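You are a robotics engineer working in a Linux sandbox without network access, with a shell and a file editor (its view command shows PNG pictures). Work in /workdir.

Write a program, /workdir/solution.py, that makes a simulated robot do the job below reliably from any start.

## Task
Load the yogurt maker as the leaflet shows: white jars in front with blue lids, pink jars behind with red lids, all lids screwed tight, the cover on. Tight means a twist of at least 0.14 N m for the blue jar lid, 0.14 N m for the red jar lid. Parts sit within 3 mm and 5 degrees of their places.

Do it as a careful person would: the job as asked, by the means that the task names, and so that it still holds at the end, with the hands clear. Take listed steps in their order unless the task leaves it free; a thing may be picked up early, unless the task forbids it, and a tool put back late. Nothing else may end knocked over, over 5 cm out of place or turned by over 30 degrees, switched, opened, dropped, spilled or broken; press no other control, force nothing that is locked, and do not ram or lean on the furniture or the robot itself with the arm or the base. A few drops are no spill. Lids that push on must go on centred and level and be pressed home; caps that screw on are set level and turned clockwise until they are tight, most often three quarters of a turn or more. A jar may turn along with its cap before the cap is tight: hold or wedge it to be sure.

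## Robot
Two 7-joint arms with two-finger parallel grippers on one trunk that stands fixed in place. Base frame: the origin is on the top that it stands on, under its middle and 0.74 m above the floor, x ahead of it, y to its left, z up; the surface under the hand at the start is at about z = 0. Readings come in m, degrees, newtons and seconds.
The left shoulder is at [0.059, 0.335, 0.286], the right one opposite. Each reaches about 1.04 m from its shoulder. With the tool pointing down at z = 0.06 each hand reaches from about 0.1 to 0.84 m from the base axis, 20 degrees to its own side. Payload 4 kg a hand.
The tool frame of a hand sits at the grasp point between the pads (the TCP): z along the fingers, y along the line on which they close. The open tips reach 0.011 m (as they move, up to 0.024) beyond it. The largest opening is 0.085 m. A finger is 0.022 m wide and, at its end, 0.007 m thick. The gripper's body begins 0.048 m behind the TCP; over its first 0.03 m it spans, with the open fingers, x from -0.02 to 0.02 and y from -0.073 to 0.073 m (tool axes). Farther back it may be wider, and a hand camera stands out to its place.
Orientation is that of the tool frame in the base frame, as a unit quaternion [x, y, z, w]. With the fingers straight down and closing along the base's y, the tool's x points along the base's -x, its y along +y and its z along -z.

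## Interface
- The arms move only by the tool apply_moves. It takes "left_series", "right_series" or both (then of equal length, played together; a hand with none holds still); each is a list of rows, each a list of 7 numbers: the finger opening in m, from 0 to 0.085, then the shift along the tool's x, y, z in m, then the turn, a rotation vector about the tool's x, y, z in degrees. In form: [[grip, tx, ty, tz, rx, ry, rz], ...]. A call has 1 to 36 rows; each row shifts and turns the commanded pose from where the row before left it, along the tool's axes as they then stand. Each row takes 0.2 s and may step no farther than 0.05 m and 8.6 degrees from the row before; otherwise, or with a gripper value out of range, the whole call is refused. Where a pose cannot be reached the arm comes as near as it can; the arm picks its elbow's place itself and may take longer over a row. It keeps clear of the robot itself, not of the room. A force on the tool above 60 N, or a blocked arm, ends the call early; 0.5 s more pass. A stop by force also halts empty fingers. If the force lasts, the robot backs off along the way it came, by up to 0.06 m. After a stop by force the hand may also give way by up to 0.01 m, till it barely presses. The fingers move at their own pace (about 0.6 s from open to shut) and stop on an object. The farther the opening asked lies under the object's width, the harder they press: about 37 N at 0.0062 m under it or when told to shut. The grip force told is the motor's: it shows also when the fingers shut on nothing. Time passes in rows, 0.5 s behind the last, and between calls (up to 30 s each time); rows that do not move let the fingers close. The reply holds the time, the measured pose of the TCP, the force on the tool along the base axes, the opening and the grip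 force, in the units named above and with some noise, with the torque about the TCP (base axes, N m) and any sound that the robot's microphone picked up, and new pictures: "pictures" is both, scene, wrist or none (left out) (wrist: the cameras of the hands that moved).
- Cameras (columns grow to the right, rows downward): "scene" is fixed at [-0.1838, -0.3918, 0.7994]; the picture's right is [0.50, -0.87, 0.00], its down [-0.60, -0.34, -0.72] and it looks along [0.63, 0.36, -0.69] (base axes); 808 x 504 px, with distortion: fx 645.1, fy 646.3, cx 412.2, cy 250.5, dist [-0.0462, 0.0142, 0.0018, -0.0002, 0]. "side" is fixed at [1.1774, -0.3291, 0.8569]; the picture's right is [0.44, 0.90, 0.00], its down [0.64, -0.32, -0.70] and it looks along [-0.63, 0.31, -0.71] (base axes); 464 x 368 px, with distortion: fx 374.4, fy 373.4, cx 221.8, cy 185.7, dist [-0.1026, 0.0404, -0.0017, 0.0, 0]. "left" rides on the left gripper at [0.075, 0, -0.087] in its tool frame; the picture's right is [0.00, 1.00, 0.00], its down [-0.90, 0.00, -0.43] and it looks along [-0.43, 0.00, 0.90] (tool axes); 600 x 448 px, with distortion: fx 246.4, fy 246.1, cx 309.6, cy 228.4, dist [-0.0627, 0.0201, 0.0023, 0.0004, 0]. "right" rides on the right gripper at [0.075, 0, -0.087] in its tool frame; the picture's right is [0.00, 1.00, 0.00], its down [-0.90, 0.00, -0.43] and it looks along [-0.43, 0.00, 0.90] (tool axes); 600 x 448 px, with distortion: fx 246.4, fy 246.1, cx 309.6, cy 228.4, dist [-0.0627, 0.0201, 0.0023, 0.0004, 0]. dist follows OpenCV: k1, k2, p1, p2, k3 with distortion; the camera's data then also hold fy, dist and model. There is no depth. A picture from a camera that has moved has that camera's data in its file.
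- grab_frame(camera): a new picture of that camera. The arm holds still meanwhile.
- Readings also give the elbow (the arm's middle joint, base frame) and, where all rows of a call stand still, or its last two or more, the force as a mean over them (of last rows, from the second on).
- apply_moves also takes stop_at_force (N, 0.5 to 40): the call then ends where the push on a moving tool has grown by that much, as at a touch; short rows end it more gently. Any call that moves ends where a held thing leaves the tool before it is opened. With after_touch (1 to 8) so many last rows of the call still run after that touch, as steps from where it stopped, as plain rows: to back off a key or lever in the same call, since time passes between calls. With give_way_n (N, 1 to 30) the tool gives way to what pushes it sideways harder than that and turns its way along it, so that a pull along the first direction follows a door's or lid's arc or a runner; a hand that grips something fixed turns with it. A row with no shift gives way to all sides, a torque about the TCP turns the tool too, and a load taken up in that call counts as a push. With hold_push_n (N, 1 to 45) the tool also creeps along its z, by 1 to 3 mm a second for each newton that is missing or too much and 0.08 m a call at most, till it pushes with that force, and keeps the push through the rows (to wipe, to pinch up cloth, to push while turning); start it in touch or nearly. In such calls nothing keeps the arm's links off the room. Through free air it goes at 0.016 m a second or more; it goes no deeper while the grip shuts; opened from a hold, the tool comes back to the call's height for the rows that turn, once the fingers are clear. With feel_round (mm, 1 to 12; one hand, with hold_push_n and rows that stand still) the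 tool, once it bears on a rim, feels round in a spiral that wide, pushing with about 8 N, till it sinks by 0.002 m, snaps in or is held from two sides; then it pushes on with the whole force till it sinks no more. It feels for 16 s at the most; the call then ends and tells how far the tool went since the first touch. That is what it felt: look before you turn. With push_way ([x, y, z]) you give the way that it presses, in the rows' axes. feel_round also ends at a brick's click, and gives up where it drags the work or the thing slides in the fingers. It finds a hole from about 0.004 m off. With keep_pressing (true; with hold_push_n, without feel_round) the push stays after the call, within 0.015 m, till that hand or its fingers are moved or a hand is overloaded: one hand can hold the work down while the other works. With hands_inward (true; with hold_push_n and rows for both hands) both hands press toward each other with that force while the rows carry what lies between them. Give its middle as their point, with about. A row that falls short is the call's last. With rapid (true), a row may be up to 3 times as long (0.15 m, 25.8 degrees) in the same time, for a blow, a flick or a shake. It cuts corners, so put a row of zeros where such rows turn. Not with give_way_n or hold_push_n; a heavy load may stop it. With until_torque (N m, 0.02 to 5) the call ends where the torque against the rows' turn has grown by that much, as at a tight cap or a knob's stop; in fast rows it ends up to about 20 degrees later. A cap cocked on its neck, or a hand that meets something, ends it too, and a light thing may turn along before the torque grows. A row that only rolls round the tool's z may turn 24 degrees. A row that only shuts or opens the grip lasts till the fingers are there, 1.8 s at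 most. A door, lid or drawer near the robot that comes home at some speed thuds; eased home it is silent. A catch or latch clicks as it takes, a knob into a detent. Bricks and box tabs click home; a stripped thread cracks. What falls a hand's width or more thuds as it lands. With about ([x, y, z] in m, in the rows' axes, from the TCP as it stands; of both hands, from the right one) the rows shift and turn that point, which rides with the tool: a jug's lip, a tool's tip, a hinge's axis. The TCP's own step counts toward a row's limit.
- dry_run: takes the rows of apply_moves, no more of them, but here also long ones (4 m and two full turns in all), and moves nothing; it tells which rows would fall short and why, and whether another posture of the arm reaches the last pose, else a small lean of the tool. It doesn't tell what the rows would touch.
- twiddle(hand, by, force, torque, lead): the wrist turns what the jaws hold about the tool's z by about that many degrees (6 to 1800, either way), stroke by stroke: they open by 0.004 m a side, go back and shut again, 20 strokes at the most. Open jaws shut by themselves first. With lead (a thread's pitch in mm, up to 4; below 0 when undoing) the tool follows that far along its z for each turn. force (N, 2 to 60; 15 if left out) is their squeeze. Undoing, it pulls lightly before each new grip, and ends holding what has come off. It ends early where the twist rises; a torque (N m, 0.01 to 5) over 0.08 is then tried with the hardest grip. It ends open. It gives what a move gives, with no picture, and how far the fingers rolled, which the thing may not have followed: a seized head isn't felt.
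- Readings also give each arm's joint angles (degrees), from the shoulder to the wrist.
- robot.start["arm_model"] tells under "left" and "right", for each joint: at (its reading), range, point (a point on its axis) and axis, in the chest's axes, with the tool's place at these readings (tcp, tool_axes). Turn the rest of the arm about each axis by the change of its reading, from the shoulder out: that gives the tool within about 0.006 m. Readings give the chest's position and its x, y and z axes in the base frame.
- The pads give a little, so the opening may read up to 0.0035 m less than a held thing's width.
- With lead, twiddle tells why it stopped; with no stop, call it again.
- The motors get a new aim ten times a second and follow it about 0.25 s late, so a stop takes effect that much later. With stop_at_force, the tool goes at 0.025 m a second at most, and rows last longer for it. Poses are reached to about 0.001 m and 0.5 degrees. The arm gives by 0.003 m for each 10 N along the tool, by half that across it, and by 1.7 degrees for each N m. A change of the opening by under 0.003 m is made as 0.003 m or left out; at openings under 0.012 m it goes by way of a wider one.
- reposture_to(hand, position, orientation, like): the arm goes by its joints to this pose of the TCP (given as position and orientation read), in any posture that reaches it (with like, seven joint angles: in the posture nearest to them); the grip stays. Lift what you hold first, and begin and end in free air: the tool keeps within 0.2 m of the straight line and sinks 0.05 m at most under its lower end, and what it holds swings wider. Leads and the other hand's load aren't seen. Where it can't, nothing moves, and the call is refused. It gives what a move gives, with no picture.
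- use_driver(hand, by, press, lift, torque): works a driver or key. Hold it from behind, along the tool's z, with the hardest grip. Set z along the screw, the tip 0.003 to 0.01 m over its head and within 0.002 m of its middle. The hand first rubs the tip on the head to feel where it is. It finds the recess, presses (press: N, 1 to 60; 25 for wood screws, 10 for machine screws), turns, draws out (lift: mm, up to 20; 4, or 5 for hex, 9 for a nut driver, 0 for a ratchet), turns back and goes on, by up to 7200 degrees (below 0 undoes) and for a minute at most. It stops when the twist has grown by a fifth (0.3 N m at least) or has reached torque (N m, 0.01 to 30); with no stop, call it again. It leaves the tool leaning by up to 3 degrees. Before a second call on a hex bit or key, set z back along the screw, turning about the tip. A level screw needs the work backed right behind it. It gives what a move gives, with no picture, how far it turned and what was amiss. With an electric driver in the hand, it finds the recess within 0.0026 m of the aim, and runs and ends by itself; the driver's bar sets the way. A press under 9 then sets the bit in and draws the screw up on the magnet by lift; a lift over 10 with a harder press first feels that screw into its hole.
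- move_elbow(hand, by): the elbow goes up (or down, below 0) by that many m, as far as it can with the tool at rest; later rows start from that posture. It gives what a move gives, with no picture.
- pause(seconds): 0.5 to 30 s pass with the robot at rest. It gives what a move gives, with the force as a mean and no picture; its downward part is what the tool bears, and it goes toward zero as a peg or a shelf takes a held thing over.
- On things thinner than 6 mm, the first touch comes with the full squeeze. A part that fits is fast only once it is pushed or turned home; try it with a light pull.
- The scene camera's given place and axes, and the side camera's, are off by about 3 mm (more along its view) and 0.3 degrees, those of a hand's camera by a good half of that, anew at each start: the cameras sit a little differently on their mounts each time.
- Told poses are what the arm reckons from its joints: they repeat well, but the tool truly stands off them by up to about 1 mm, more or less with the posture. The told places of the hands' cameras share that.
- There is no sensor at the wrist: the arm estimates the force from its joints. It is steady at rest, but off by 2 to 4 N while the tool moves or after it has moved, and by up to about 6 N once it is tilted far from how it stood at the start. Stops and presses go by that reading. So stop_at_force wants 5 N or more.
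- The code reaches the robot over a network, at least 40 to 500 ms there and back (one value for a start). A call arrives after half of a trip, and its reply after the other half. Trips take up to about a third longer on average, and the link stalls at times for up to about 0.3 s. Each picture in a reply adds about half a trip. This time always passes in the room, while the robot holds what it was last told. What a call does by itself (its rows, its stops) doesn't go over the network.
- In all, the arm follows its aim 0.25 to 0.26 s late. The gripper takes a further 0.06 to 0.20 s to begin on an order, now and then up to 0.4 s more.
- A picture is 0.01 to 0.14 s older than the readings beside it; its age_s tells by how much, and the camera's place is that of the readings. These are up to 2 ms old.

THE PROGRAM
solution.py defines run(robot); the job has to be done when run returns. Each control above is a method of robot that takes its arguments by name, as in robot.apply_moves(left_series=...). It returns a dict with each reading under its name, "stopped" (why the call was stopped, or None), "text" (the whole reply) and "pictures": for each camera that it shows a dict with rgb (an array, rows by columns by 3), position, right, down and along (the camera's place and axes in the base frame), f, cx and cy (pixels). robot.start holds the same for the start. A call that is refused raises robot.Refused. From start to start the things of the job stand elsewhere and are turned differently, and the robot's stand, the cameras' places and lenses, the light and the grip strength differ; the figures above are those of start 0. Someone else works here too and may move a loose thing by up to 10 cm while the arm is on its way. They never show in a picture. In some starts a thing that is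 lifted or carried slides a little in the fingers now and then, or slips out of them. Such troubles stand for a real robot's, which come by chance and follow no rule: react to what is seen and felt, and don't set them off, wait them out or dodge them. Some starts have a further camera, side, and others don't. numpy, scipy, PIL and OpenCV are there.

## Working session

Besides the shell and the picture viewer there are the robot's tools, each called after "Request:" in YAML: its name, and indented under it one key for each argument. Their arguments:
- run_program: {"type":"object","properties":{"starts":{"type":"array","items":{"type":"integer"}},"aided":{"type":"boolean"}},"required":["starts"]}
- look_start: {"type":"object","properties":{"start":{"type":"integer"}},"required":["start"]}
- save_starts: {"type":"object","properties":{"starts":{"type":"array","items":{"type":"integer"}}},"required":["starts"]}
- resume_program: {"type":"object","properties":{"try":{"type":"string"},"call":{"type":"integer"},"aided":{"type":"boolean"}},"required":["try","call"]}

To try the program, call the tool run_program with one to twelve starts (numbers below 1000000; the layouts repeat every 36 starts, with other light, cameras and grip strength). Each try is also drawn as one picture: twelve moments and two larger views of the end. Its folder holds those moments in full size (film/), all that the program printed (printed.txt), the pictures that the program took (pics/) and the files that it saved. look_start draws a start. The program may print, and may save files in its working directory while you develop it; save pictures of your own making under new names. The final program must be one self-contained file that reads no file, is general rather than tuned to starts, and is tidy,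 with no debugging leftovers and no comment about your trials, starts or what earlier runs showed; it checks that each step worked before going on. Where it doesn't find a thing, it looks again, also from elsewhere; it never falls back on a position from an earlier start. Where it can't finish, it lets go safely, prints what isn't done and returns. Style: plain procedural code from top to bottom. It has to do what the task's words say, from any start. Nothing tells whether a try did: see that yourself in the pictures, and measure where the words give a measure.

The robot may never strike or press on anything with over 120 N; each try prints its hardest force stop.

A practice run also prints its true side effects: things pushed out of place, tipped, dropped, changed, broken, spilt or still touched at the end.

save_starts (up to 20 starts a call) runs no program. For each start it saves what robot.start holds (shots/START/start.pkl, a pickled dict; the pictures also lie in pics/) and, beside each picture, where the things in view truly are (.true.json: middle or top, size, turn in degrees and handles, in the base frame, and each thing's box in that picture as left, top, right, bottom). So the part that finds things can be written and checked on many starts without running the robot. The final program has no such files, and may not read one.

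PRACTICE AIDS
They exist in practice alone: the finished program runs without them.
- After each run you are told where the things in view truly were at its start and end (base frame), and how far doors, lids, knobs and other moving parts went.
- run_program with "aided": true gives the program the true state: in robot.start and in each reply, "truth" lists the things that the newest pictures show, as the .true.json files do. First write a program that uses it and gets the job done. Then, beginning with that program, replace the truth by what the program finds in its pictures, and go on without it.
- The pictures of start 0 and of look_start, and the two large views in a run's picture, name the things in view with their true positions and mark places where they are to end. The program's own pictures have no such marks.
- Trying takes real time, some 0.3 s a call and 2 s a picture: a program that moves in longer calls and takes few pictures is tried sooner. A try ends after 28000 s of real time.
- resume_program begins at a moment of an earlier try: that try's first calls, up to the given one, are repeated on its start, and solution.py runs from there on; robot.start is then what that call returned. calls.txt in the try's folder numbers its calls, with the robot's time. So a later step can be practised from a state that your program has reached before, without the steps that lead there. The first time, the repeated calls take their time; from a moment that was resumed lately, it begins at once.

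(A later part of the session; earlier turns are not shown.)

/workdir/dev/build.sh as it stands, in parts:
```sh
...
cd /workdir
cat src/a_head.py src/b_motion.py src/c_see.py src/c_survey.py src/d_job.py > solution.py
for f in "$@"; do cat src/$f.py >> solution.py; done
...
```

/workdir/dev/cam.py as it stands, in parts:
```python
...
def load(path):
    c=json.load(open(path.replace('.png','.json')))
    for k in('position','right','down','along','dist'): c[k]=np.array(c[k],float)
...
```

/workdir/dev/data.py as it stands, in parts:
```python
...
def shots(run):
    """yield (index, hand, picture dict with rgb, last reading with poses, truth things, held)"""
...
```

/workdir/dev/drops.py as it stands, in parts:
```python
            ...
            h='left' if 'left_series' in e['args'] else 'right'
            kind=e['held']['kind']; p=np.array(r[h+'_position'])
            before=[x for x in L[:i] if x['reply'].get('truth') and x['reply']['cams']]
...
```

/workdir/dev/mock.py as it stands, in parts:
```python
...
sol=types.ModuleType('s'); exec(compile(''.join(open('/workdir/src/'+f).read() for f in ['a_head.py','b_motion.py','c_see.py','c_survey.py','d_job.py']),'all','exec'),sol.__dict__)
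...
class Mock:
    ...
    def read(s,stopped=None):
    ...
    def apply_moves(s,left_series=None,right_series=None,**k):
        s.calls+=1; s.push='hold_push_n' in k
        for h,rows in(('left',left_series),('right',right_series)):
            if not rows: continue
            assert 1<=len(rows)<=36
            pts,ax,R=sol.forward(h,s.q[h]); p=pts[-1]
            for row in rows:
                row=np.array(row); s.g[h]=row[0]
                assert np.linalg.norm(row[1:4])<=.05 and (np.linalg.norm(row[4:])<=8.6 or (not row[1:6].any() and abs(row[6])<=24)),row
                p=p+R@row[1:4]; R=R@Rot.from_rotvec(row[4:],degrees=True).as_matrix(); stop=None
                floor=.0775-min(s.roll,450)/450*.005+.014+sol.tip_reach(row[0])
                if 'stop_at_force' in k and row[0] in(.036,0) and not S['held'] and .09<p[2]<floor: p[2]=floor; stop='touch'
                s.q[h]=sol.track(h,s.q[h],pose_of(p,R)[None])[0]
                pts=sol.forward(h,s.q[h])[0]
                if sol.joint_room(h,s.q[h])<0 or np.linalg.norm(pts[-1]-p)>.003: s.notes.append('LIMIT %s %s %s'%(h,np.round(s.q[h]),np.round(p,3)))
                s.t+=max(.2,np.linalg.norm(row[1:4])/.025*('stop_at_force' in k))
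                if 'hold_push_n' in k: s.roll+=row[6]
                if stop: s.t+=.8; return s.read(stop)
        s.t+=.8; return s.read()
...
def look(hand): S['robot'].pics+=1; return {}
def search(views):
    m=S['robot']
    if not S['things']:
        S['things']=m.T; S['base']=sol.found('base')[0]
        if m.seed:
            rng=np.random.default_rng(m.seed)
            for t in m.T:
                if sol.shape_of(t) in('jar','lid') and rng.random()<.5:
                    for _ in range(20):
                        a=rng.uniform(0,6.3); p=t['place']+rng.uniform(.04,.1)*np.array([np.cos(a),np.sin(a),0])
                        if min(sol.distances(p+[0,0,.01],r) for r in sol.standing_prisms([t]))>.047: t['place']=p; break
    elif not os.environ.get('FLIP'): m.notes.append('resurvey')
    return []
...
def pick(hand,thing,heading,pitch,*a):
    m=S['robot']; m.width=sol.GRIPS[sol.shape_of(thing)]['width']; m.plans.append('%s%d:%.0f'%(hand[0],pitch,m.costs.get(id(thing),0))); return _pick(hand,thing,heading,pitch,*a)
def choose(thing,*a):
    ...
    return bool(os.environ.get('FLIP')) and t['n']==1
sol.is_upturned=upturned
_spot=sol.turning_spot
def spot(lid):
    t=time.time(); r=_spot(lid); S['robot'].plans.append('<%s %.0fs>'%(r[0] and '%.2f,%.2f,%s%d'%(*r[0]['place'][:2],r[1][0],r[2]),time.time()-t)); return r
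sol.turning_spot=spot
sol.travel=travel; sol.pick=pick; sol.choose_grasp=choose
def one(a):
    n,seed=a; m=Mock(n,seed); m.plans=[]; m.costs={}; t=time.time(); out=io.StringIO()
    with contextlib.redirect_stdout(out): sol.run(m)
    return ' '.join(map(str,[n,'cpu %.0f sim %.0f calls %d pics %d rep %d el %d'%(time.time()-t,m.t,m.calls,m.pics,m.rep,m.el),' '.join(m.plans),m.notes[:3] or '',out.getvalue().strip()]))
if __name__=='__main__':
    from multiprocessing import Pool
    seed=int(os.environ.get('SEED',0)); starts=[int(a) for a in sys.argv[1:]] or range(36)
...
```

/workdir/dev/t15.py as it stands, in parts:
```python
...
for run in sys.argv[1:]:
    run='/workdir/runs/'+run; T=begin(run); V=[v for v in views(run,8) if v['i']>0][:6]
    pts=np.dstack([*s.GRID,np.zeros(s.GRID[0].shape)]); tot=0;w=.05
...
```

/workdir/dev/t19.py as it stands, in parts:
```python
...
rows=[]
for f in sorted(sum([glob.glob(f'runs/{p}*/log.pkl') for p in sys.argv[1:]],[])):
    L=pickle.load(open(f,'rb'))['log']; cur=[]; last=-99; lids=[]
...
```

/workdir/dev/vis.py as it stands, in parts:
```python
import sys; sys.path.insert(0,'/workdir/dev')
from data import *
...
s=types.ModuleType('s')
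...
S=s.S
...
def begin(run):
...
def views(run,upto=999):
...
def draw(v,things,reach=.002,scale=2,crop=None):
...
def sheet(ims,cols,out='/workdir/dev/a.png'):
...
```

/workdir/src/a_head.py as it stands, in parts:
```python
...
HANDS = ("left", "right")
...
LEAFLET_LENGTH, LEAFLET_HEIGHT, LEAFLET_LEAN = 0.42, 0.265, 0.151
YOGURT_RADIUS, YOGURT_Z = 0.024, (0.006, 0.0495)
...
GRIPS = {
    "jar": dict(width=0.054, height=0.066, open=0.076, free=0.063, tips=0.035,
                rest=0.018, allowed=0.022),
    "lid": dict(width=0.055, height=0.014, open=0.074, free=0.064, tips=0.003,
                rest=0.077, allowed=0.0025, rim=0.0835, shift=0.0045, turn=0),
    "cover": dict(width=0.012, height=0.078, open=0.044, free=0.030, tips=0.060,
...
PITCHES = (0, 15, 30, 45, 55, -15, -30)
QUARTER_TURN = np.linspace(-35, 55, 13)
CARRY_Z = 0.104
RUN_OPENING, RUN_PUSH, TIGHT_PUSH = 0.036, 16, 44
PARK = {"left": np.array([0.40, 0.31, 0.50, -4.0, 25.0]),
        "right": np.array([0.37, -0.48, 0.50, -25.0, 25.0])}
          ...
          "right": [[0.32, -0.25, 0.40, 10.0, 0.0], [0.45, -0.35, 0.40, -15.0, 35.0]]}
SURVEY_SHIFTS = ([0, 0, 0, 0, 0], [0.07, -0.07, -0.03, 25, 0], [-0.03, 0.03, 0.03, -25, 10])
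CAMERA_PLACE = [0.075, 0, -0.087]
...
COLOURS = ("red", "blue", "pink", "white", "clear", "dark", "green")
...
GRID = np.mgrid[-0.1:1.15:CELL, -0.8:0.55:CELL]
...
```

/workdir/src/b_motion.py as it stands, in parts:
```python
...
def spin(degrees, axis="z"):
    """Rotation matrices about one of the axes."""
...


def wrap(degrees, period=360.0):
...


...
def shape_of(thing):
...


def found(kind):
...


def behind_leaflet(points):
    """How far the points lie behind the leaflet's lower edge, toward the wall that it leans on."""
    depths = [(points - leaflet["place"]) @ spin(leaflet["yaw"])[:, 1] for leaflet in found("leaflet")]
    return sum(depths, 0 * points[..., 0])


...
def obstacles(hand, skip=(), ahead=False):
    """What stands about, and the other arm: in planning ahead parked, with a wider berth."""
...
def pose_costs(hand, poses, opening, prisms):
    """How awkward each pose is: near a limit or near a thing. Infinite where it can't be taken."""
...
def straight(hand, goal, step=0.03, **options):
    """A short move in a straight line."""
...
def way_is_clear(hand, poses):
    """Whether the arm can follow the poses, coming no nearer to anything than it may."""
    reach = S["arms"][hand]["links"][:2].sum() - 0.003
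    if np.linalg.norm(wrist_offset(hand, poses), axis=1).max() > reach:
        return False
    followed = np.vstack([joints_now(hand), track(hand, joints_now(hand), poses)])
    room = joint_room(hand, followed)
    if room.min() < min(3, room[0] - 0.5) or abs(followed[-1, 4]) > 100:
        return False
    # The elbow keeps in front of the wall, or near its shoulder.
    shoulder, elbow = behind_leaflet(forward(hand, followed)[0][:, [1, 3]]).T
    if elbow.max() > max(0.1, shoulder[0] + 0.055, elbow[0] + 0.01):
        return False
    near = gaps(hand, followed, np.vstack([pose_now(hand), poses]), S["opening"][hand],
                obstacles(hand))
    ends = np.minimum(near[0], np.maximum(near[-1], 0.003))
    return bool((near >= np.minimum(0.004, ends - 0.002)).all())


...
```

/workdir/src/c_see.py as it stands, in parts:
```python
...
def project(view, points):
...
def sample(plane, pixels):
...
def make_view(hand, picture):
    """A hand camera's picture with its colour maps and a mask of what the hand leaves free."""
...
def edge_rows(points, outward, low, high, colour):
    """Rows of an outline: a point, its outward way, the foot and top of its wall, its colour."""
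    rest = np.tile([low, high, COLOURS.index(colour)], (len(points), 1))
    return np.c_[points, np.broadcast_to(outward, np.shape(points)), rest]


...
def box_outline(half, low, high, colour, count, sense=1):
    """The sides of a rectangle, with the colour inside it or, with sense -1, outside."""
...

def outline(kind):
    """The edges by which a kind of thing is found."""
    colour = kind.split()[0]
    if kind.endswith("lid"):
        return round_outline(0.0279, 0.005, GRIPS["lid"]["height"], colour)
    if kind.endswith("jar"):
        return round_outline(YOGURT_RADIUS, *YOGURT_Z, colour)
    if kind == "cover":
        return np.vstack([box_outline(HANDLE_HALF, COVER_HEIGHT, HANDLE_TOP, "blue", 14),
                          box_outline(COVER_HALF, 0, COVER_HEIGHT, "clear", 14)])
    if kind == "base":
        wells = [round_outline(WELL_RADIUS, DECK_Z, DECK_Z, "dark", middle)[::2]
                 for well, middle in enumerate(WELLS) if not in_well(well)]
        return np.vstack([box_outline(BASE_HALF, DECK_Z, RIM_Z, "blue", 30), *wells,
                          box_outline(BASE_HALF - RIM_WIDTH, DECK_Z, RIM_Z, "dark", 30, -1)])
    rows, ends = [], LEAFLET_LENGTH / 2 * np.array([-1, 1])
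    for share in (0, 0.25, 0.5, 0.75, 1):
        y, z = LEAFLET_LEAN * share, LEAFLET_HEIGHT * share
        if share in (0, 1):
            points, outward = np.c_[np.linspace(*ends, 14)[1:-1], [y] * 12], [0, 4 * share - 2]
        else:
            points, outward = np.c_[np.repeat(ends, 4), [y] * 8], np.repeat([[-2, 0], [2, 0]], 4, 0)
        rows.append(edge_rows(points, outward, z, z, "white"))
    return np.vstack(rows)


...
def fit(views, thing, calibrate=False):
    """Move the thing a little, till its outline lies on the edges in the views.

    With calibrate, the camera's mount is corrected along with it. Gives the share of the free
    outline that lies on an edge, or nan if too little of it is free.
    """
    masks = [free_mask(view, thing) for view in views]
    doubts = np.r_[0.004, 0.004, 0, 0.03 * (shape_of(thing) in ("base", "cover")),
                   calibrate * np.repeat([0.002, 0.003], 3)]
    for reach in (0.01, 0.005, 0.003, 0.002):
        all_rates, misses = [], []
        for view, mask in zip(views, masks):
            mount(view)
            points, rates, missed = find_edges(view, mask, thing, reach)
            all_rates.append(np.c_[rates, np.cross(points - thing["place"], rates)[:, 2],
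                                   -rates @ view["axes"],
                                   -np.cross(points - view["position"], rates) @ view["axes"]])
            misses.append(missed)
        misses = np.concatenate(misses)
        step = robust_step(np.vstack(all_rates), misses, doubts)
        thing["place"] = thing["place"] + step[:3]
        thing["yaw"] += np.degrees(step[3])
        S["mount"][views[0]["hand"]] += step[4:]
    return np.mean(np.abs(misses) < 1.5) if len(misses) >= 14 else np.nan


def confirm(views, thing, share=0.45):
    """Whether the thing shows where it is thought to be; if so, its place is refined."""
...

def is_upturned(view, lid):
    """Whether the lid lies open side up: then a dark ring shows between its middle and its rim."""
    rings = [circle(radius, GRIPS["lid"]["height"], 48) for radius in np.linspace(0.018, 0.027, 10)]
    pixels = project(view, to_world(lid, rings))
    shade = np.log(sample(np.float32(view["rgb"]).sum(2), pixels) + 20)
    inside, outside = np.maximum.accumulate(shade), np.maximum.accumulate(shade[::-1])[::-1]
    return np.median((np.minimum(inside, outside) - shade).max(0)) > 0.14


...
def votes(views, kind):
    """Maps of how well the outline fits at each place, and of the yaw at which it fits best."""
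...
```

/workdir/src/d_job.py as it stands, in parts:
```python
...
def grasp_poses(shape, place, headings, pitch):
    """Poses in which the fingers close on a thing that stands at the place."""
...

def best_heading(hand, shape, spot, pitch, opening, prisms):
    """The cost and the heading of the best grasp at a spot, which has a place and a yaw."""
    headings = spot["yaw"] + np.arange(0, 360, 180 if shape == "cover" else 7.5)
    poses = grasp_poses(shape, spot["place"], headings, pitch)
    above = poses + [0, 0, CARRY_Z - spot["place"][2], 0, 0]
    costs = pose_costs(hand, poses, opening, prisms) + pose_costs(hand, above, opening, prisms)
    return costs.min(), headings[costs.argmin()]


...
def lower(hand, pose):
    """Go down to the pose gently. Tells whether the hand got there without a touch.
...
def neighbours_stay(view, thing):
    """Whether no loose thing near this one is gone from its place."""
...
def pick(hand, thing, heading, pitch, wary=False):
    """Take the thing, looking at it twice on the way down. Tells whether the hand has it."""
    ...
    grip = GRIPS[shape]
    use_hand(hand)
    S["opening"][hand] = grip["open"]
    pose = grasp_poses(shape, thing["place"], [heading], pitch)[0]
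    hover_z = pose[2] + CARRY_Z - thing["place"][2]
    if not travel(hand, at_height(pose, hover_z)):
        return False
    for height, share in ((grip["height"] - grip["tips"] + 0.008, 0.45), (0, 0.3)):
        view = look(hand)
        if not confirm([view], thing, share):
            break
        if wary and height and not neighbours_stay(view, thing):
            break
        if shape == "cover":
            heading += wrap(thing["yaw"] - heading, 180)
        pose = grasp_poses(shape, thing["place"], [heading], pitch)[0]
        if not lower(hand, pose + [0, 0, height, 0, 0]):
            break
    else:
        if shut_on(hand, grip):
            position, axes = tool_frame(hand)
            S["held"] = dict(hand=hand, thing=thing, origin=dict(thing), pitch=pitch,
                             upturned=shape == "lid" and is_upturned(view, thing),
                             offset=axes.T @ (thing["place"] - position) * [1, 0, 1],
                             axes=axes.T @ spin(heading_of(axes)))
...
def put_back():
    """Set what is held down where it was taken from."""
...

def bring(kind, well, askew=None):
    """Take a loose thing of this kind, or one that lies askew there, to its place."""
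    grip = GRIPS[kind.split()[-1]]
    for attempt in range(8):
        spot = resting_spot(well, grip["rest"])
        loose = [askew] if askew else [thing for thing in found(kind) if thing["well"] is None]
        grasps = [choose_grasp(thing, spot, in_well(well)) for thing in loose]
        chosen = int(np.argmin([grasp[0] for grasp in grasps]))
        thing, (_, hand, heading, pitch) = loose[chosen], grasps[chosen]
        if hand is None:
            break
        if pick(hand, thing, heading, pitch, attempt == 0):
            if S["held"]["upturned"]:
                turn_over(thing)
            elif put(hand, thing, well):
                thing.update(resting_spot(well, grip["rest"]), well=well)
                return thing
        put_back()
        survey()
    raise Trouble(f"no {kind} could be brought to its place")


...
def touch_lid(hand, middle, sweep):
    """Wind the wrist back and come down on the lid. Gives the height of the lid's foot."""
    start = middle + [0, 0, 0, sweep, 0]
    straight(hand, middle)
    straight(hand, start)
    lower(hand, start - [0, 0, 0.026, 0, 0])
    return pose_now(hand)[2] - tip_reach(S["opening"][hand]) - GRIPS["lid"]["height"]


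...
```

```bash
cd /workdir; cat > dev/t20.py <<'E'
import sys; sys.path.insert(0,'/workdir/dev')
from vis import *
ims=[]
for run,call,yaw in (('031_start16',97,None),('031_start34',333,None)):
    run='/workdir/runs/'+run; begin(run); L=pickle.load(open(run+'/log.pkl','rb'))['log']
    S['mount']=L[call]['mount']
    v=[v for v in views(run) if v['i']==call][0]
    t=[t for t in v['T'] if t['tilt']==90][0]; print(t, v['position']-t['place'])
    g=np.mgrid[-.045:.045:.00025,-.045:.045:.00025]
    pts=np.dstack([g[0]+t['place'][0],g[1]+t['place'][1],0*g[0]+.027]); px=s.project(v,pts)
    im=cv2.remap(v['rgb'],px,None,cv2.INTER_CUBIC)
    for k in range(20,360,40): im[k,:8]=255; im[:8,k]=255
    ims.append(im)
    for k in (4,): ims.append(np.uint8(np.clip(128+ 500*(s.sample(v['tones'][k],px)),0,255))[...,None].repeat(3,2))
    ims.append(np.uint8(255*s.sample(v['matches'][4],px))[...,None].repeat(3,2))
sheet(ims,3)
E
python3 dev/t20.py
```

```text
{'kind': 'pink jar', 'place': array([ 0.31, -0.03, -0.01]), 'yaw': -17.0, 'well': None, 'tilt': 90} [ 0.08 -0.01  0.26]
{'kind': 'white jar', 'place': array([ 0.38, -0.02, -0.01]), 'yaw': -71.0, 'well': None, 'tilt': 90} [0.04 0.05 0.25]
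```

View /workdir/dev/a.png

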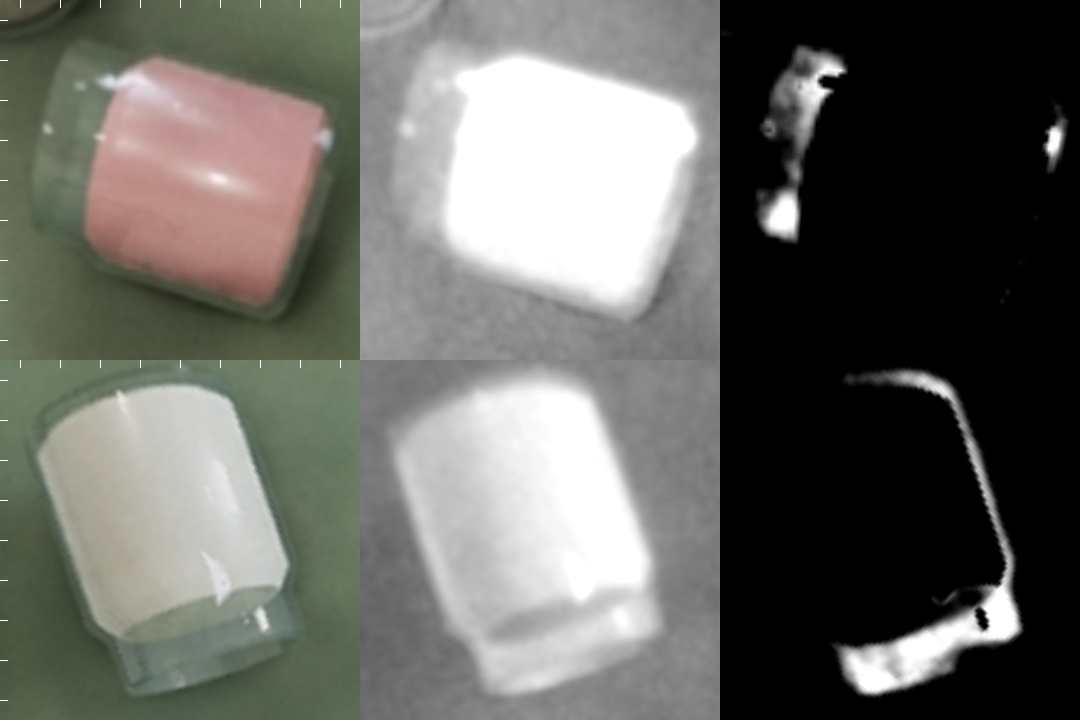

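```bash
cd /workdir; mkdir -p dev/src_031; cp src/*.py dev/src_031/; python3 - <<'E'
import re
p='src/c_see.py'; t=open(p).read()
t=t.replace('''    rest = np.tile([low, high, COLOURS.index(colour)], (len(points), 1))
    return np.c_[points, np.broadcast_to(outward, np.shape(points)), rest]
''','''    rest = [np.broadcast_to(value, len(points)) for value in (low, high, COLOURS.index(colour))]
    return np.column_stack([points, np.broadcast_to(outward, np.shape(points)), *rest])
''')
t=t.replace('''def outline(kind):
''','''def lying_outline(colour):
    """A jar on its side with its mouth toward x: the yogurt's sides and ends, and the glass rim."""
    z = GRIPS["lying"]["height"] / 2
    rows = [edge_rows(np.c_[np.linspace(-0.025, 0.011, 8), [side * YOGURT_RADIUS] * 8], [0, side],
                      z - 0.005, z + 0.005, colour) for side in (-1, 1)]
    for x, radius, shade in ((-0.029, YOGURT_RADIUS, colour), (0.019, 0.021, colour),
                             (0.033, 0.0225, "clear")):
        y, half = radius * np.sin(np.linspace(-1, 1, 10)), radius * np.cos(np.linspace(-1, 1, 10))
        rows.append(edge_rows(np.c_[[x] * 10, y], [np.sign(x), 0], z - half, z + half, shade))
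    return np.vstack(rows)


def outline(kind):
''')
t=t.replace('''    if kind == "cover":
        return np.vstack([box_outline(HANDLE''','''    if kind.endswith("lying"):
        return lying_outline(colour)
    if kind == "cover":
        return np.vstack([box_outline(HANDLE''')
t=t.replace('''0.03 * (shape_of(thing) in ("base", "cover")),''','''0.03 * (shape_of(thing) not in ("jar", "lid")),''')
open(p,'w').write(t)
p='src/a_head.py'; t=open(p).read()
t=t.replace('''    "lid": dict(width=0.055''','''    "lying": dict(width=0.054, height=0.054, open=0.072, free=0.063, tips=0.012),
    "lid": dict(width=0.055''')
open(p,'w').write(t)
E
cat > dev/t21.py <<'E'
import sys; sys.path.insert(0,'/workdir/dev')
from vis import *
import re
ims=[]
for run in sys.argv[1:]:
    run='/workdir/runs/'+run; begin(run); L=pickle.load(open(run+'/log.pkl','rb'))['log']
    calls={int(m[1]):m[2] for m in re.finditer(r'\[(\d+) t\d+\] confirm (\w+ jar) (True|False)',open(run+'/events.txt').read())}
    out=[]
    for i,h,p,last,T,held in shots(run):
        if i not in calls or held or last[h+'_position'][2]<.12: continue
        S.update(reading=last,mount=L[i]['mount'],things=L[i]['things']); v=s.make_view(h,p)
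        jar=min(s.found(calls[i]),key=lambda t:np.linalg.norm(t['place'][:2]-last[h+'_position'][:2]))
        true=min([t for t in T if t['kind']==calls[i]],key=lambda t:np.linalg.norm(t['place'][:2]-jar['place'][:2]))
        t0=time.time(); up=s.fit([v],dict(jar)); tries=[dict(jar,kind=jar['kind']+' lying',yaw=float(y)) for y in range(0,360,15)]
        q=np.nan_to_num([s.fit([v],t) for t in tries]); b=tries[q.argmax()]
        other=max(x for x,t in zip(q,tries) if abs(s.wrap(t['yaw']-b['yaw']))>30)
        if true['tilt']>10:
            out.append('\n  %d LYING up %.2f ly %.2f other %.2f yaw %.0f err %s %.1fs'%(i,up,q.max(),other,b['yaw'],np.round((b['place']-true['place'])[:2]*1e3,1),time.time()-t0))
            c=np.int32(s.project(v,b['place']+[0,0,.027])); ims.append(draw(v,[b],scale=3,crop=(c[0]-50,c[1]-50,c[0]+50,c[1]+50)))
        else: out.append('%.2f/%.2f'%(up,q.max()))
    print(run[-11:],' '.join(out),flush=True)
if ims: sheet([i for i in ims if i.shape==(300,300,3)][::max(1,len(ims)//12)][:12],4)
E
python3 dev/t21.py 031_start16 031_start34 031_start5 031_start25 031_start31 031_start18 031_start6 031_start13
```

```text
031_start16 0.88/0.41 0.90/0.43 0.88/0.41 
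  97 LYING up 0.38 ly 0.95 other 0.74 yaw 255 err [-0.8  0.8] 0.1s 
  117 LYING up 0.33 ly 0.98 other 0.74 yaw 254 err [-0.5  1.1] 0.1s 
  132 LYING up 0.30 ly 0.93 other 0.67 yaw 254 err [-1.   0.5] 0.1s 
  147 LYING up 0.35 ly 0.98 other 0.74 yaw 255 err [-0.4  1.1] 0.1s 
  165 LYING up 0.38 ly 0.93 other 0.74 yaw 254 err [-0.2  1. ] 0.1s 
  182 LYING up 0.38 ly 0.98 other 0.74 yaw 254 err [-0.5  0.9] 0.1s 
  199 LYING up 0.35 ly 0.98 other 0.74 yaw 254 err [-0.5  1.1] 0.1s 
  217 LYING up 0.35 ly 0.98 other 0.74 yaw 254 err [-0.4  0.9] 0.1s
031_start34 0.78/0.48 0.80/0.39 0.88/0.41 0.82/0.43 0.95/0.41 0.90/0.41 
  333 LYING up 0.40 ly 0.89 other 0.61 yaw 19 err [ 0.5 -1.1] 0.1s 
  350 LYING up 0.42 ly 0.89 other 0.61 yaw 18 err [ 0.  -0.8] 0.1s 
  367 LYING up 0.45 ly 0.85 other 0.52 yaw 19 err [ 0.7 -1. ] 0.1s 
  384 LYING up 0.42 ly 0.91 other 0.65 yaw 18 err [ 0.7 -0.8] 0.1s 
  403 LYING up 0.38 ly 0.89 other 0.54 yaw 19 err [ 0.7 -1. ] 0.1s 
  420 LYING up 0.42 ly 0.89 other 0.61 yaw 19 err [ 0.8 -1. ] 0.1s 
  437 LYING up 0.40 ly 0.89 other 0.59 yaw 18 err [ 0.4 -1.1] 0.1s
/031_start5 0.78/0.43 0.85/0.43 0.85/0.41 0.72/0.41 0.62/0.50 0.70/0.46
031_start25 0.85/0.46 0.88/0.48 0.78/0.47 0.80/0.43 0.70/0.43 0.75/0.37
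031_start31 0.85/0.43 0.70/0.39 0.95/0.50 0.72/0.43 0.62/0.43 0.81/0.40
031_start18 0.88/0.43 0.82/0.43 0.68/0.46 0.65/0.50 0.65/0.43 0.57/0.48
/031_start6 0.78/0.43 0.80/0.43 0.88/0.48 0.68/0.48 0.72/0.50 0.85/0.39
031_start13 0.75/0.39 0.85/0.43 0.90/0.37 0.78/0.46 0.72/0.41 0.78/0.39
```

View /workdir/dev/a.png

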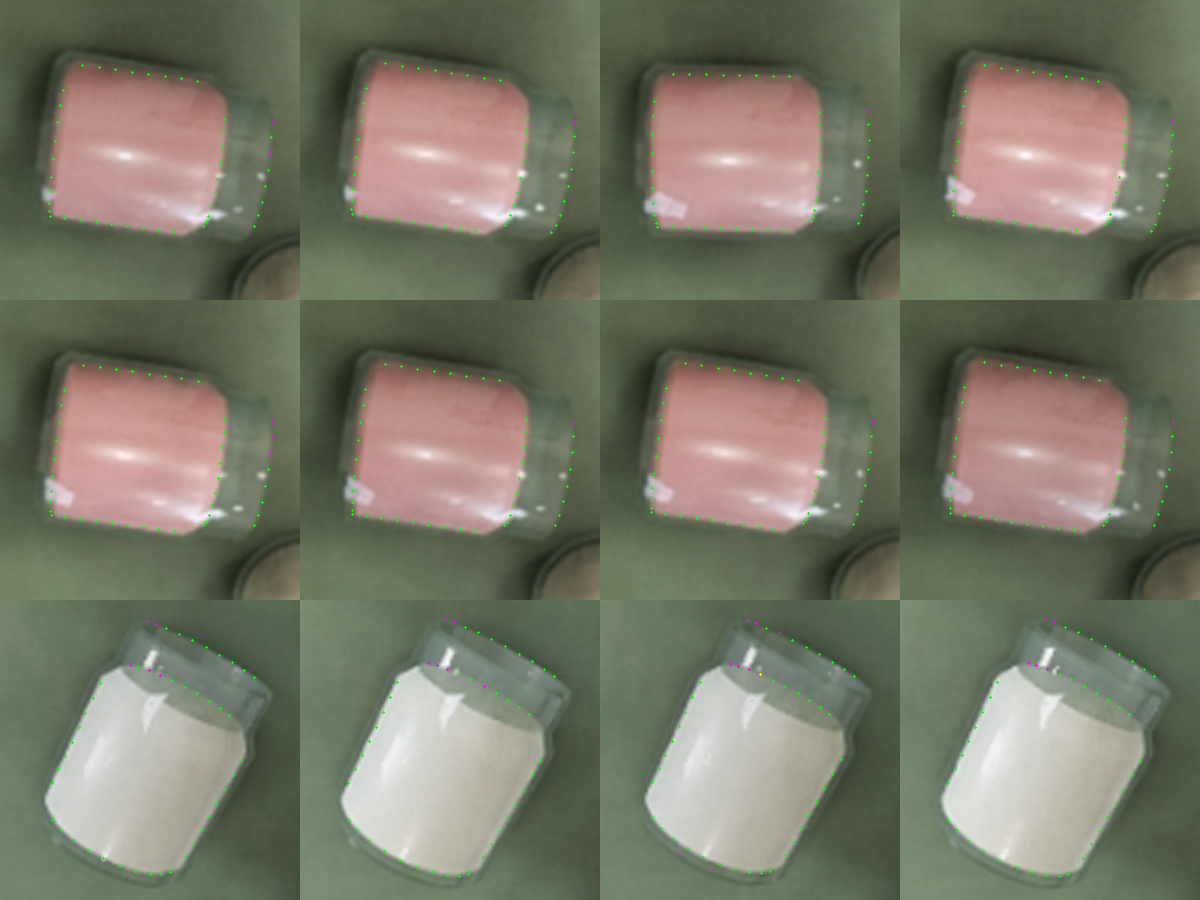

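```bash
cd /workdir; cat > dev/t22.py <<'E'
import sys; sys.path.insert(0,'/workdir/dev')
from vis import *
import re
for run in sys.argv[1:]:
    run='/workdir/runs/'+run; begin(run); L=pickle.load(open(run+'/log.pkl','rb'))['log']
    calls=[int(m[1]) for m in re.finditer(r'\[(\d+) t\d+\] search',open(run+'/events.txt').read())][:6]
    V=[]
    for i,h,p,last,T,held in shots(run):
        if not any(c-20<i<=c for c in calls): continue
        S.update(reading=last,mount=L[i]['mount'],things=L[i]['things']); v=s.make_view(h,p); v['T']=T; V.append(v)
        if i in calls:
            W=V[-6:]; lying={t['kind']:t for v in W for t in v['T'] if t['tilt']>80 and t['tilt']<100 and 'jar' in t['kind']}
            for kind,true in lying.items():
                sc,_=s.votes(W,kind); d=np.hypot(s.GRID[0]-true['place'][0],s.GRID[1]-true['place'][1]); c=np.unravel_index(np.where(d<.03,sc,0).argmax(),sc.shape)
                jar=dict(kind=kind,place=np.array([s.GRID[0][c],s.GRID[1][c],0]),yaw=0.,well=None)
                tries=[dict(jar,kind=jar['kind']+' lying',yaw=float(y)) for y in range(0,360,15)]
                q=np.nan_to_num([s.fit(W,t) for t in tries]); b=tries[q.argmax()]
                print(run[-8:],i,kind,'vote %.2f off %.3f up %.2f ly %.2f yaw %.0f'%(sc[c],d[c],s.fit(W,jar),q.max(),b['yaw']))
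E
python3 dev/t22.py 031_start16 031_start34
```

```text
Traceback (most recent call last):
  File "/workdir/dev/t22.py", line 10, in <module>
    S.update(reading=last,mount=L[i]['mount'],things=L[i]['things']); v=s.make_view(h,p); v['T']=T; V.append(v)
                                                                        ~~~~~~~~~~~^^^^^
  File "all", line 612, in make_view
  File "all", line 602, in mount
KeyError: 'right'
```

```bash
cd /workdir; sed -i 's/if not any(c-20<i<=c for c in calls): continue/if i==0 or not any(c-20<i<=c for c in calls): continue/' dev/t22.py; python3 dev/t22.py 031_start16 031_start34
```

```text
_start16 81 pink jar vote 0.65 off 0.008 up 0.69 ly 0.92 yaw 248
_start16 115 pink jar vote 0.63 off 0.008 up 0.69 ly 0.88 yaw 253
_start16 130 pink jar vote 0.62 off 0.010 up 0.69 ly 0.85 yaw 253
_start16 145 pink jar vote 0.64 off 0.008 up 0.66 ly 0.88 yaw 254
_start34 330 white jar vote 0.56 off 0.006 up 0.54 ly 0.73 yaw 18
_start34 347 white jar vote 0.58 off 0.006 up 0.53 ly 0.81 yaw 20
_start34 364 white jar vote 0.58 off 0.006 up 0.56 ly 0.81 yaw 20
_start34 381 white jar vote 0.58 off 0.006 up 0.55 ly 0.81 yaw 20
_start34 400 white jar vote 0.58 off 0.006 up 0.53 ly 0.82 yaw 19
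```

```bash
cd /workdir; python3 - <<'E'
p='src/c_see.py'; t=open(p).read()
t=t.replace('''def is_upturned(view, lid):
''','''def has_toppled(view, jar):
    """Whether the jar lies on its side. If so, it is noted as lying, its mouth toward its yaw."""
    tries = [dict(jar, kind=jar["kind"] + " lying", yaw=yaw) for yaw in range(0, 360, 15)]
    shares = np.nan_to_num([fit([view], tried) for tried in tries])
    toppled = shares.max() > max(0.62, fit([view], dict(jar)))
    if toppled:
        jar.update(tries[shares.argmax()])
    return toppled


def is_upturned(view, lid):
''')
open(p,'w').write(t)

p='src/a_head.py'; t=open(p).read()
t=t.replace('''QUARTER_TURN = np.linspace(-35, 55, 13)
''','''QUARTER_TURN = np.linspace(-35, 55, 13)
RIGHTING_PITCHES = ((-35, 55), (-25, 65), (-12, 65), (0, 65), (65, -25), (55, -35), (40, -35))
''')
t=t.replace('''np.array([0.40, 0.31, 0.50, -4.0, 25.0])''','''np.array([0.41, 0.26, 0.50, -40.0, 10.0])''')
t=t.replace('[-0.03, 0.03, 0.03, -25, 10])','[0.06, 0.03, 0.03, -25, 5])')
open(p,'w').write(t)

p='src/b_motion.py'; t=open(p).read()
t=t.replace('''    """How far the points lie behind the leaflet's lower edge, toward the wall that it leans on."""
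    depths = [(points - leaflet["place"]) @ spin(leaflet["yaw"])[:, 1] for leaflet in found("leaflet")]
    return sum(depths, 0 * points[..., 0])
''','''    """How far the points lie behind the leaflet's lower edge, toward the wall.

    Till the leaflet is found, the wall is taken to be right beside the left arm.
    """
    assumed = dict(place=S["arms"]["left"]["shoulder"] - [0, LEAFLET_LEAN, 0], yaw=0.0)
    leaflet = [*found("leaflet"), assumed][0]
    return (points - leaflet["place"]) @ spin(leaflet["yaw"])[:, 1]
''')
t=t.replace('shoulder[0] + 0.055, elbow[0] + 0.01)','shoulder[0] + 0.02, elbow[0] + 0.005)')
open(p,'w').write(t)

p='src/d_job.py'; t=open(p).read()
t=t.replace('''        view = look(hand)
        if not confirm([view], thing, share):
            break
        if wary and height and not neighbours_stay(view, thing):
            break
        if shape == "cover":
''','''        view = look(hand)
        if shape == "jar" and height and has_toppled(view, thing):
            break
        if not confirm([view], thing, share):
            break
        if wary and height and not neighbours_stay(view, thing):
            break
        if shape in ("cover", "lying"):
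''')
t=t.replace('''def best_heading(hand, shape, spot, pitch, opening, prisms):
    """The cost and the heading of the best grasp at a spot, which has a place and a yaw."""
    headings = spot["yaw"] + np.arange(0, 360, 180 if shape == "cover" else 7.5)
    poses = grasp_poses(shape, spot["place"], headings, pitch)
    above = poses + [0, 0, CARRY_Z - spot["place"][2], 0, 0]
    costs = pose_costs(hand, poses, opening, prisms) + pose_costs(hand, above, opening, prisms)
    return costs.min(), headings[costs.argmin()]
''','''def grasp_costs(hand, shape, place, headings, pitch, opening, prisms):
    """How awkward each grasp is, down at the place and up at the height for carrying."""
    poses = grasp_poses(shape, place, headings, pitch)
    above = poses + [0, 0, CARRY_Z - place[2], 0, 0]
    return pose_costs(hand, poses, opening, prisms) + pose_costs(hand, above, opening, prisms)


def best_heading(hand, shape, spot, pitch, opening, prisms):
    """The cost and the heading of the best grasp at a spot, which has a place and a yaw."""
    headings = spot["yaw"] + np.arange(0, 360, 180 if shape == "cover" else 7.5)
    costs = grasp_costs(hand, shape, spot["place"], headings, pitch, opening, prisms)
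    return costs.min(), headings[costs.argmin()]
''')
t=t.replace('''def bring(kind, well, askew=None):
''','''def righting(jar):
    """The hand, heading and pitch to take a lying jar with, and the pitch to set it down with."""
    best = (np.inf, None, None, None, None)
    for hand in HANDS:
        prisms = obstacles(hand, [jar], ahead=True)
        for taking, setting in RIGHTING_PITCHES:
            heading = jar["yaw"] + 180 * (setting < taking)
            cost = (90 - abs(setting - taking)) / 8 + grasp_costs(
                hand, "lying", jar["place"], [heading], taking, GRIPS["lying"]["open"], prisms)[0]
            if cost < best[0]:
                best = (cost, hand, heading, taking, setting)
    return best[1:]


def stand_up(jar):
    """Take a jar that lies on its side, tip it up in the air, and set it on a bare spot."""
    hand, heading, taking, setting = righting(jar)
    if hand is None or not pick(hand, jar, heading, taking):
        return
    held, sense = S["held"], np.sign(setting - taking)
    to_foot = np.array([-sense * GRIPS["jar"]["height"], 0, GRIPS["lying"]["height"]]) / 2
    held.update(pitch=setting, offset=held["offset"] + held["axes"] @ to_foot,
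                axes=held["axes"] @ spin(90 * sense, "y"))
    prisms, least = obstacles(hand), np.inf
    for place in sorted(S["bare"], key=lambda place: np.linalg.norm(place - jar["place"])):
        spot, cost = dict(place=place, yaw=0.0, well=None), 10 * np.linalg.norm(place - jar["place"])
        if cost < least:
            cost += best_heading(hand, "lying", spot, setting, GRIPS["jar"]["open"], prisms)[0]
        if cost < least:
            least = cost
            held["origin"].update(spot)
    put_back()


def bring(kind, well, askew=None):
''')
t=t.replace('''                return thing
        put_back()
''','''                return thing
        elif shape_of(thing) == "lying":
            stand_up(thing)
        put_back()
''')
t=t.replace('''    start = middle + [0, 0, 0, sweep, 0]
    straight(hand, middle)
    straight(hand, start)
    lower(hand, start - [0, 0, 0.026, 0, 0])
''','''    straight(hand, middle)
    straight(hand, middle + [0, 0, 0, sweep + 3, 0])
    lower(hand, middle + [0, 0, -0.026, sweep - 3, 0])
''')
open(p,'w').write(t)

p='dev/mock.py'; t=open(p).read()
t=t.replace('''sol.is_upturned=upturned
''','''sol.is_upturned=upturned
def toppled(v,t):
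    if not os.environ.get('LIE') or t.get('lay'): return False
    t['lay']=1; t.update(kind=t['kind']+' lying',yaw=np.random.default_rng(int(abs(t['place'][0])*1e5)+int(os.environ['LIE'])).uniform(0,360)); return True
sol.has_toppled=toppled
_stand=sol.stand_up
def stand(j):
    t=time.time(); r=sol.righting(j); p=j['place'].copy()
    try: _stand(j)
    finally: S['robot'].plans.append('<%s %s>%s d%.2f %.0fs>'%((r[0] or '-')[0],r[2],r[3],np.linalg.norm(j['place']-p),time.time()-t)); j['kind']=j['kind'][:-6]
sol.stand_up=stand
''')
t=t.replace("elif not os.environ.get('FLIP'):","elif not os.environ.get('FLIP') and not os.environ.get('LIE'):")
t=t.replace("m.plans.append('%s%d:%.0f'%(hand[0],pitch,m.costs.get(id(thing),0)));","os.environ.get('PLANS') and m.plans.append('%s%d:%.0f'%(hand[0],pitch,m.costs.get(id(thing),0)));")
t=t.replace("s.t+=max(.2,","s.eb=max(getattr(s,'eb',-1),pts[3][1]) if s.calls>1 else -1; s.t+=max(.2,")
t=t.replace("'cpu %.0f sim %.0f calls %d pics %d rep %d el %d'%(time.time()-t,m.t,m.calls,m.pics,m.rep,m.el)","'cpu %.0f sim %.0f rep %d el %d ey %.3f'%(time.time()-t,m.t,m.rep,m.el,m.eb)")
open(p,'w').write(t)
E
timeout 570 python3 dev/mock.py 2>&1 | cut -c1-260
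```

```text
0 cpu 6 sim 1064 rep 20 el 4 ey 0.337   
1 cpu 6 sim 1058 rep 15 el 4 ey 0.337  ['no way left [ 0.53  0.08  0.19 -2.   45.  ]->[  0.41   0.26   0.5  -40.    10.  ]'] 
2 cpu 7 sim 1056 rep 18 el 1 ey 0.337   
3 cpu 5 sim 1064 rep 12 el 3 ey 0.340   
4 cpu 6 sim 1083 rep 19 el 4 ey 0.337   
5 cpu 6 sim 1065 rep 12 el 2 ey 0.338   
6 cpu 6 sim 1062 rep 15 el 4 ey 0.360   
7 cpu 6 sim 1057 rep 16 el 2 ey 0.339   
8 cpu 6 sim 1063 rep 16 el 4 ey 0.338  ['no way left [  0.58   0.07   0.19 -13.    45.  ]->[  0.41   0.26   0.5  -40.    10.  ]'] 
9 cpu 6 sim 1054 rep 15 el 2 ey 0.339   
10 cpu 7 sim 1075 rep 16 el 6 ey 0.370   
11 cpu 5 sim 1055 rep 14 el 3 ey 0.344   
12 cpu 5 sim 1058 rep 13 el 4 ey 0.337  ['LIMIT left [ 95.  36.  80. 117. -57.  19.  19.] [0.568 0.073 0.223]'] 
13 cpu 6 sim 1063 rep 17 el 3 ey 0.338   
14 cpu 7 sim 1079 rep 18 el 4 ey 0.336   
15 cpu 6 sim 1065 rep 17 el 4 ey 0.337   
16 cpu 6 sim 1065 rep 12 el 3 ey 0.338   
17 cpu 7 sim 1083 rep 19 el 1 ey 0.337   
18 cpu 6 sim 1056 rep 15 el 5 ey 0.336   
19 cpu 5 sim 1059 rep 15 el 3 ey 0.341   
20 cpu 6 sim 1053 rep 13 el 3 ey 0.338   
21 cpu 5 sim 1055 rep 13 el 3 ey 0.353   
22 cpu 6 sim 1071 rep 14 el 4 ey 0.369   
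23 cpu 7 sim 1067 rep 19 el 2 ey 0.337   
24 cpu 6 sim 1046 rep 11 el 2 ey 0.337   
25 cpu 6 sim 1084 rep 23 el 5 ey 0.336   
26 cpu 5 sim 1075 rep 15 el 4 ey 0.347  ['LIMIT right [ 67.  -5.  57. 114.  12.  34. -10.] [ 0.522 -0.279  0.331]', 'LIMIT left [ 83.  38.  74. 114. -68.  22.  35.] [0.582 0.1   0.223]'] 
27 cpu 6 sim 1067 rep 19 el 3 ey 0.355   
28 cpu 5 sim 1071 rep 16 el 3 ey 0.345   
29 cpu 7 sim 1083 rep 18 el 5 ey 0.337   
30 cpu 7 sim 1069 rep 18 el 1 ey 0.336   
31 cpu 7 sim 1054 rep 17 el 1 ey 0.337   
32 cpu 7 sim 1093 rep 23 el 7 ey 0.344  ['LIMIT left [ 53.  -2. -12. 119.  -9.   8.  10.] [ 0.259 -0.15   0.386]', 'LIMIT left [ 40.  -1. -31. 119.  41.  11. -47.] [ 0.263 -0.143  0.38 ]', 'LIMIT left [ 35.  -0. -42. 119.  64.  19. -77.] [ 0.266 -0.136  0.375]
33 cpu 6 sim 1066 rep 14 el 3 ey 0.349  ['no way left [ 0.59  0.09  0.19 -4.   45.  ]->[  0.41   0.26   0.5  -40.    10.  ]'] 
34 cpu 7 sim 1069 rep 21 el 2 ey 0.337   
35 cpu 6 sim 1072 rep 17 el 2 ey 0.339   
```

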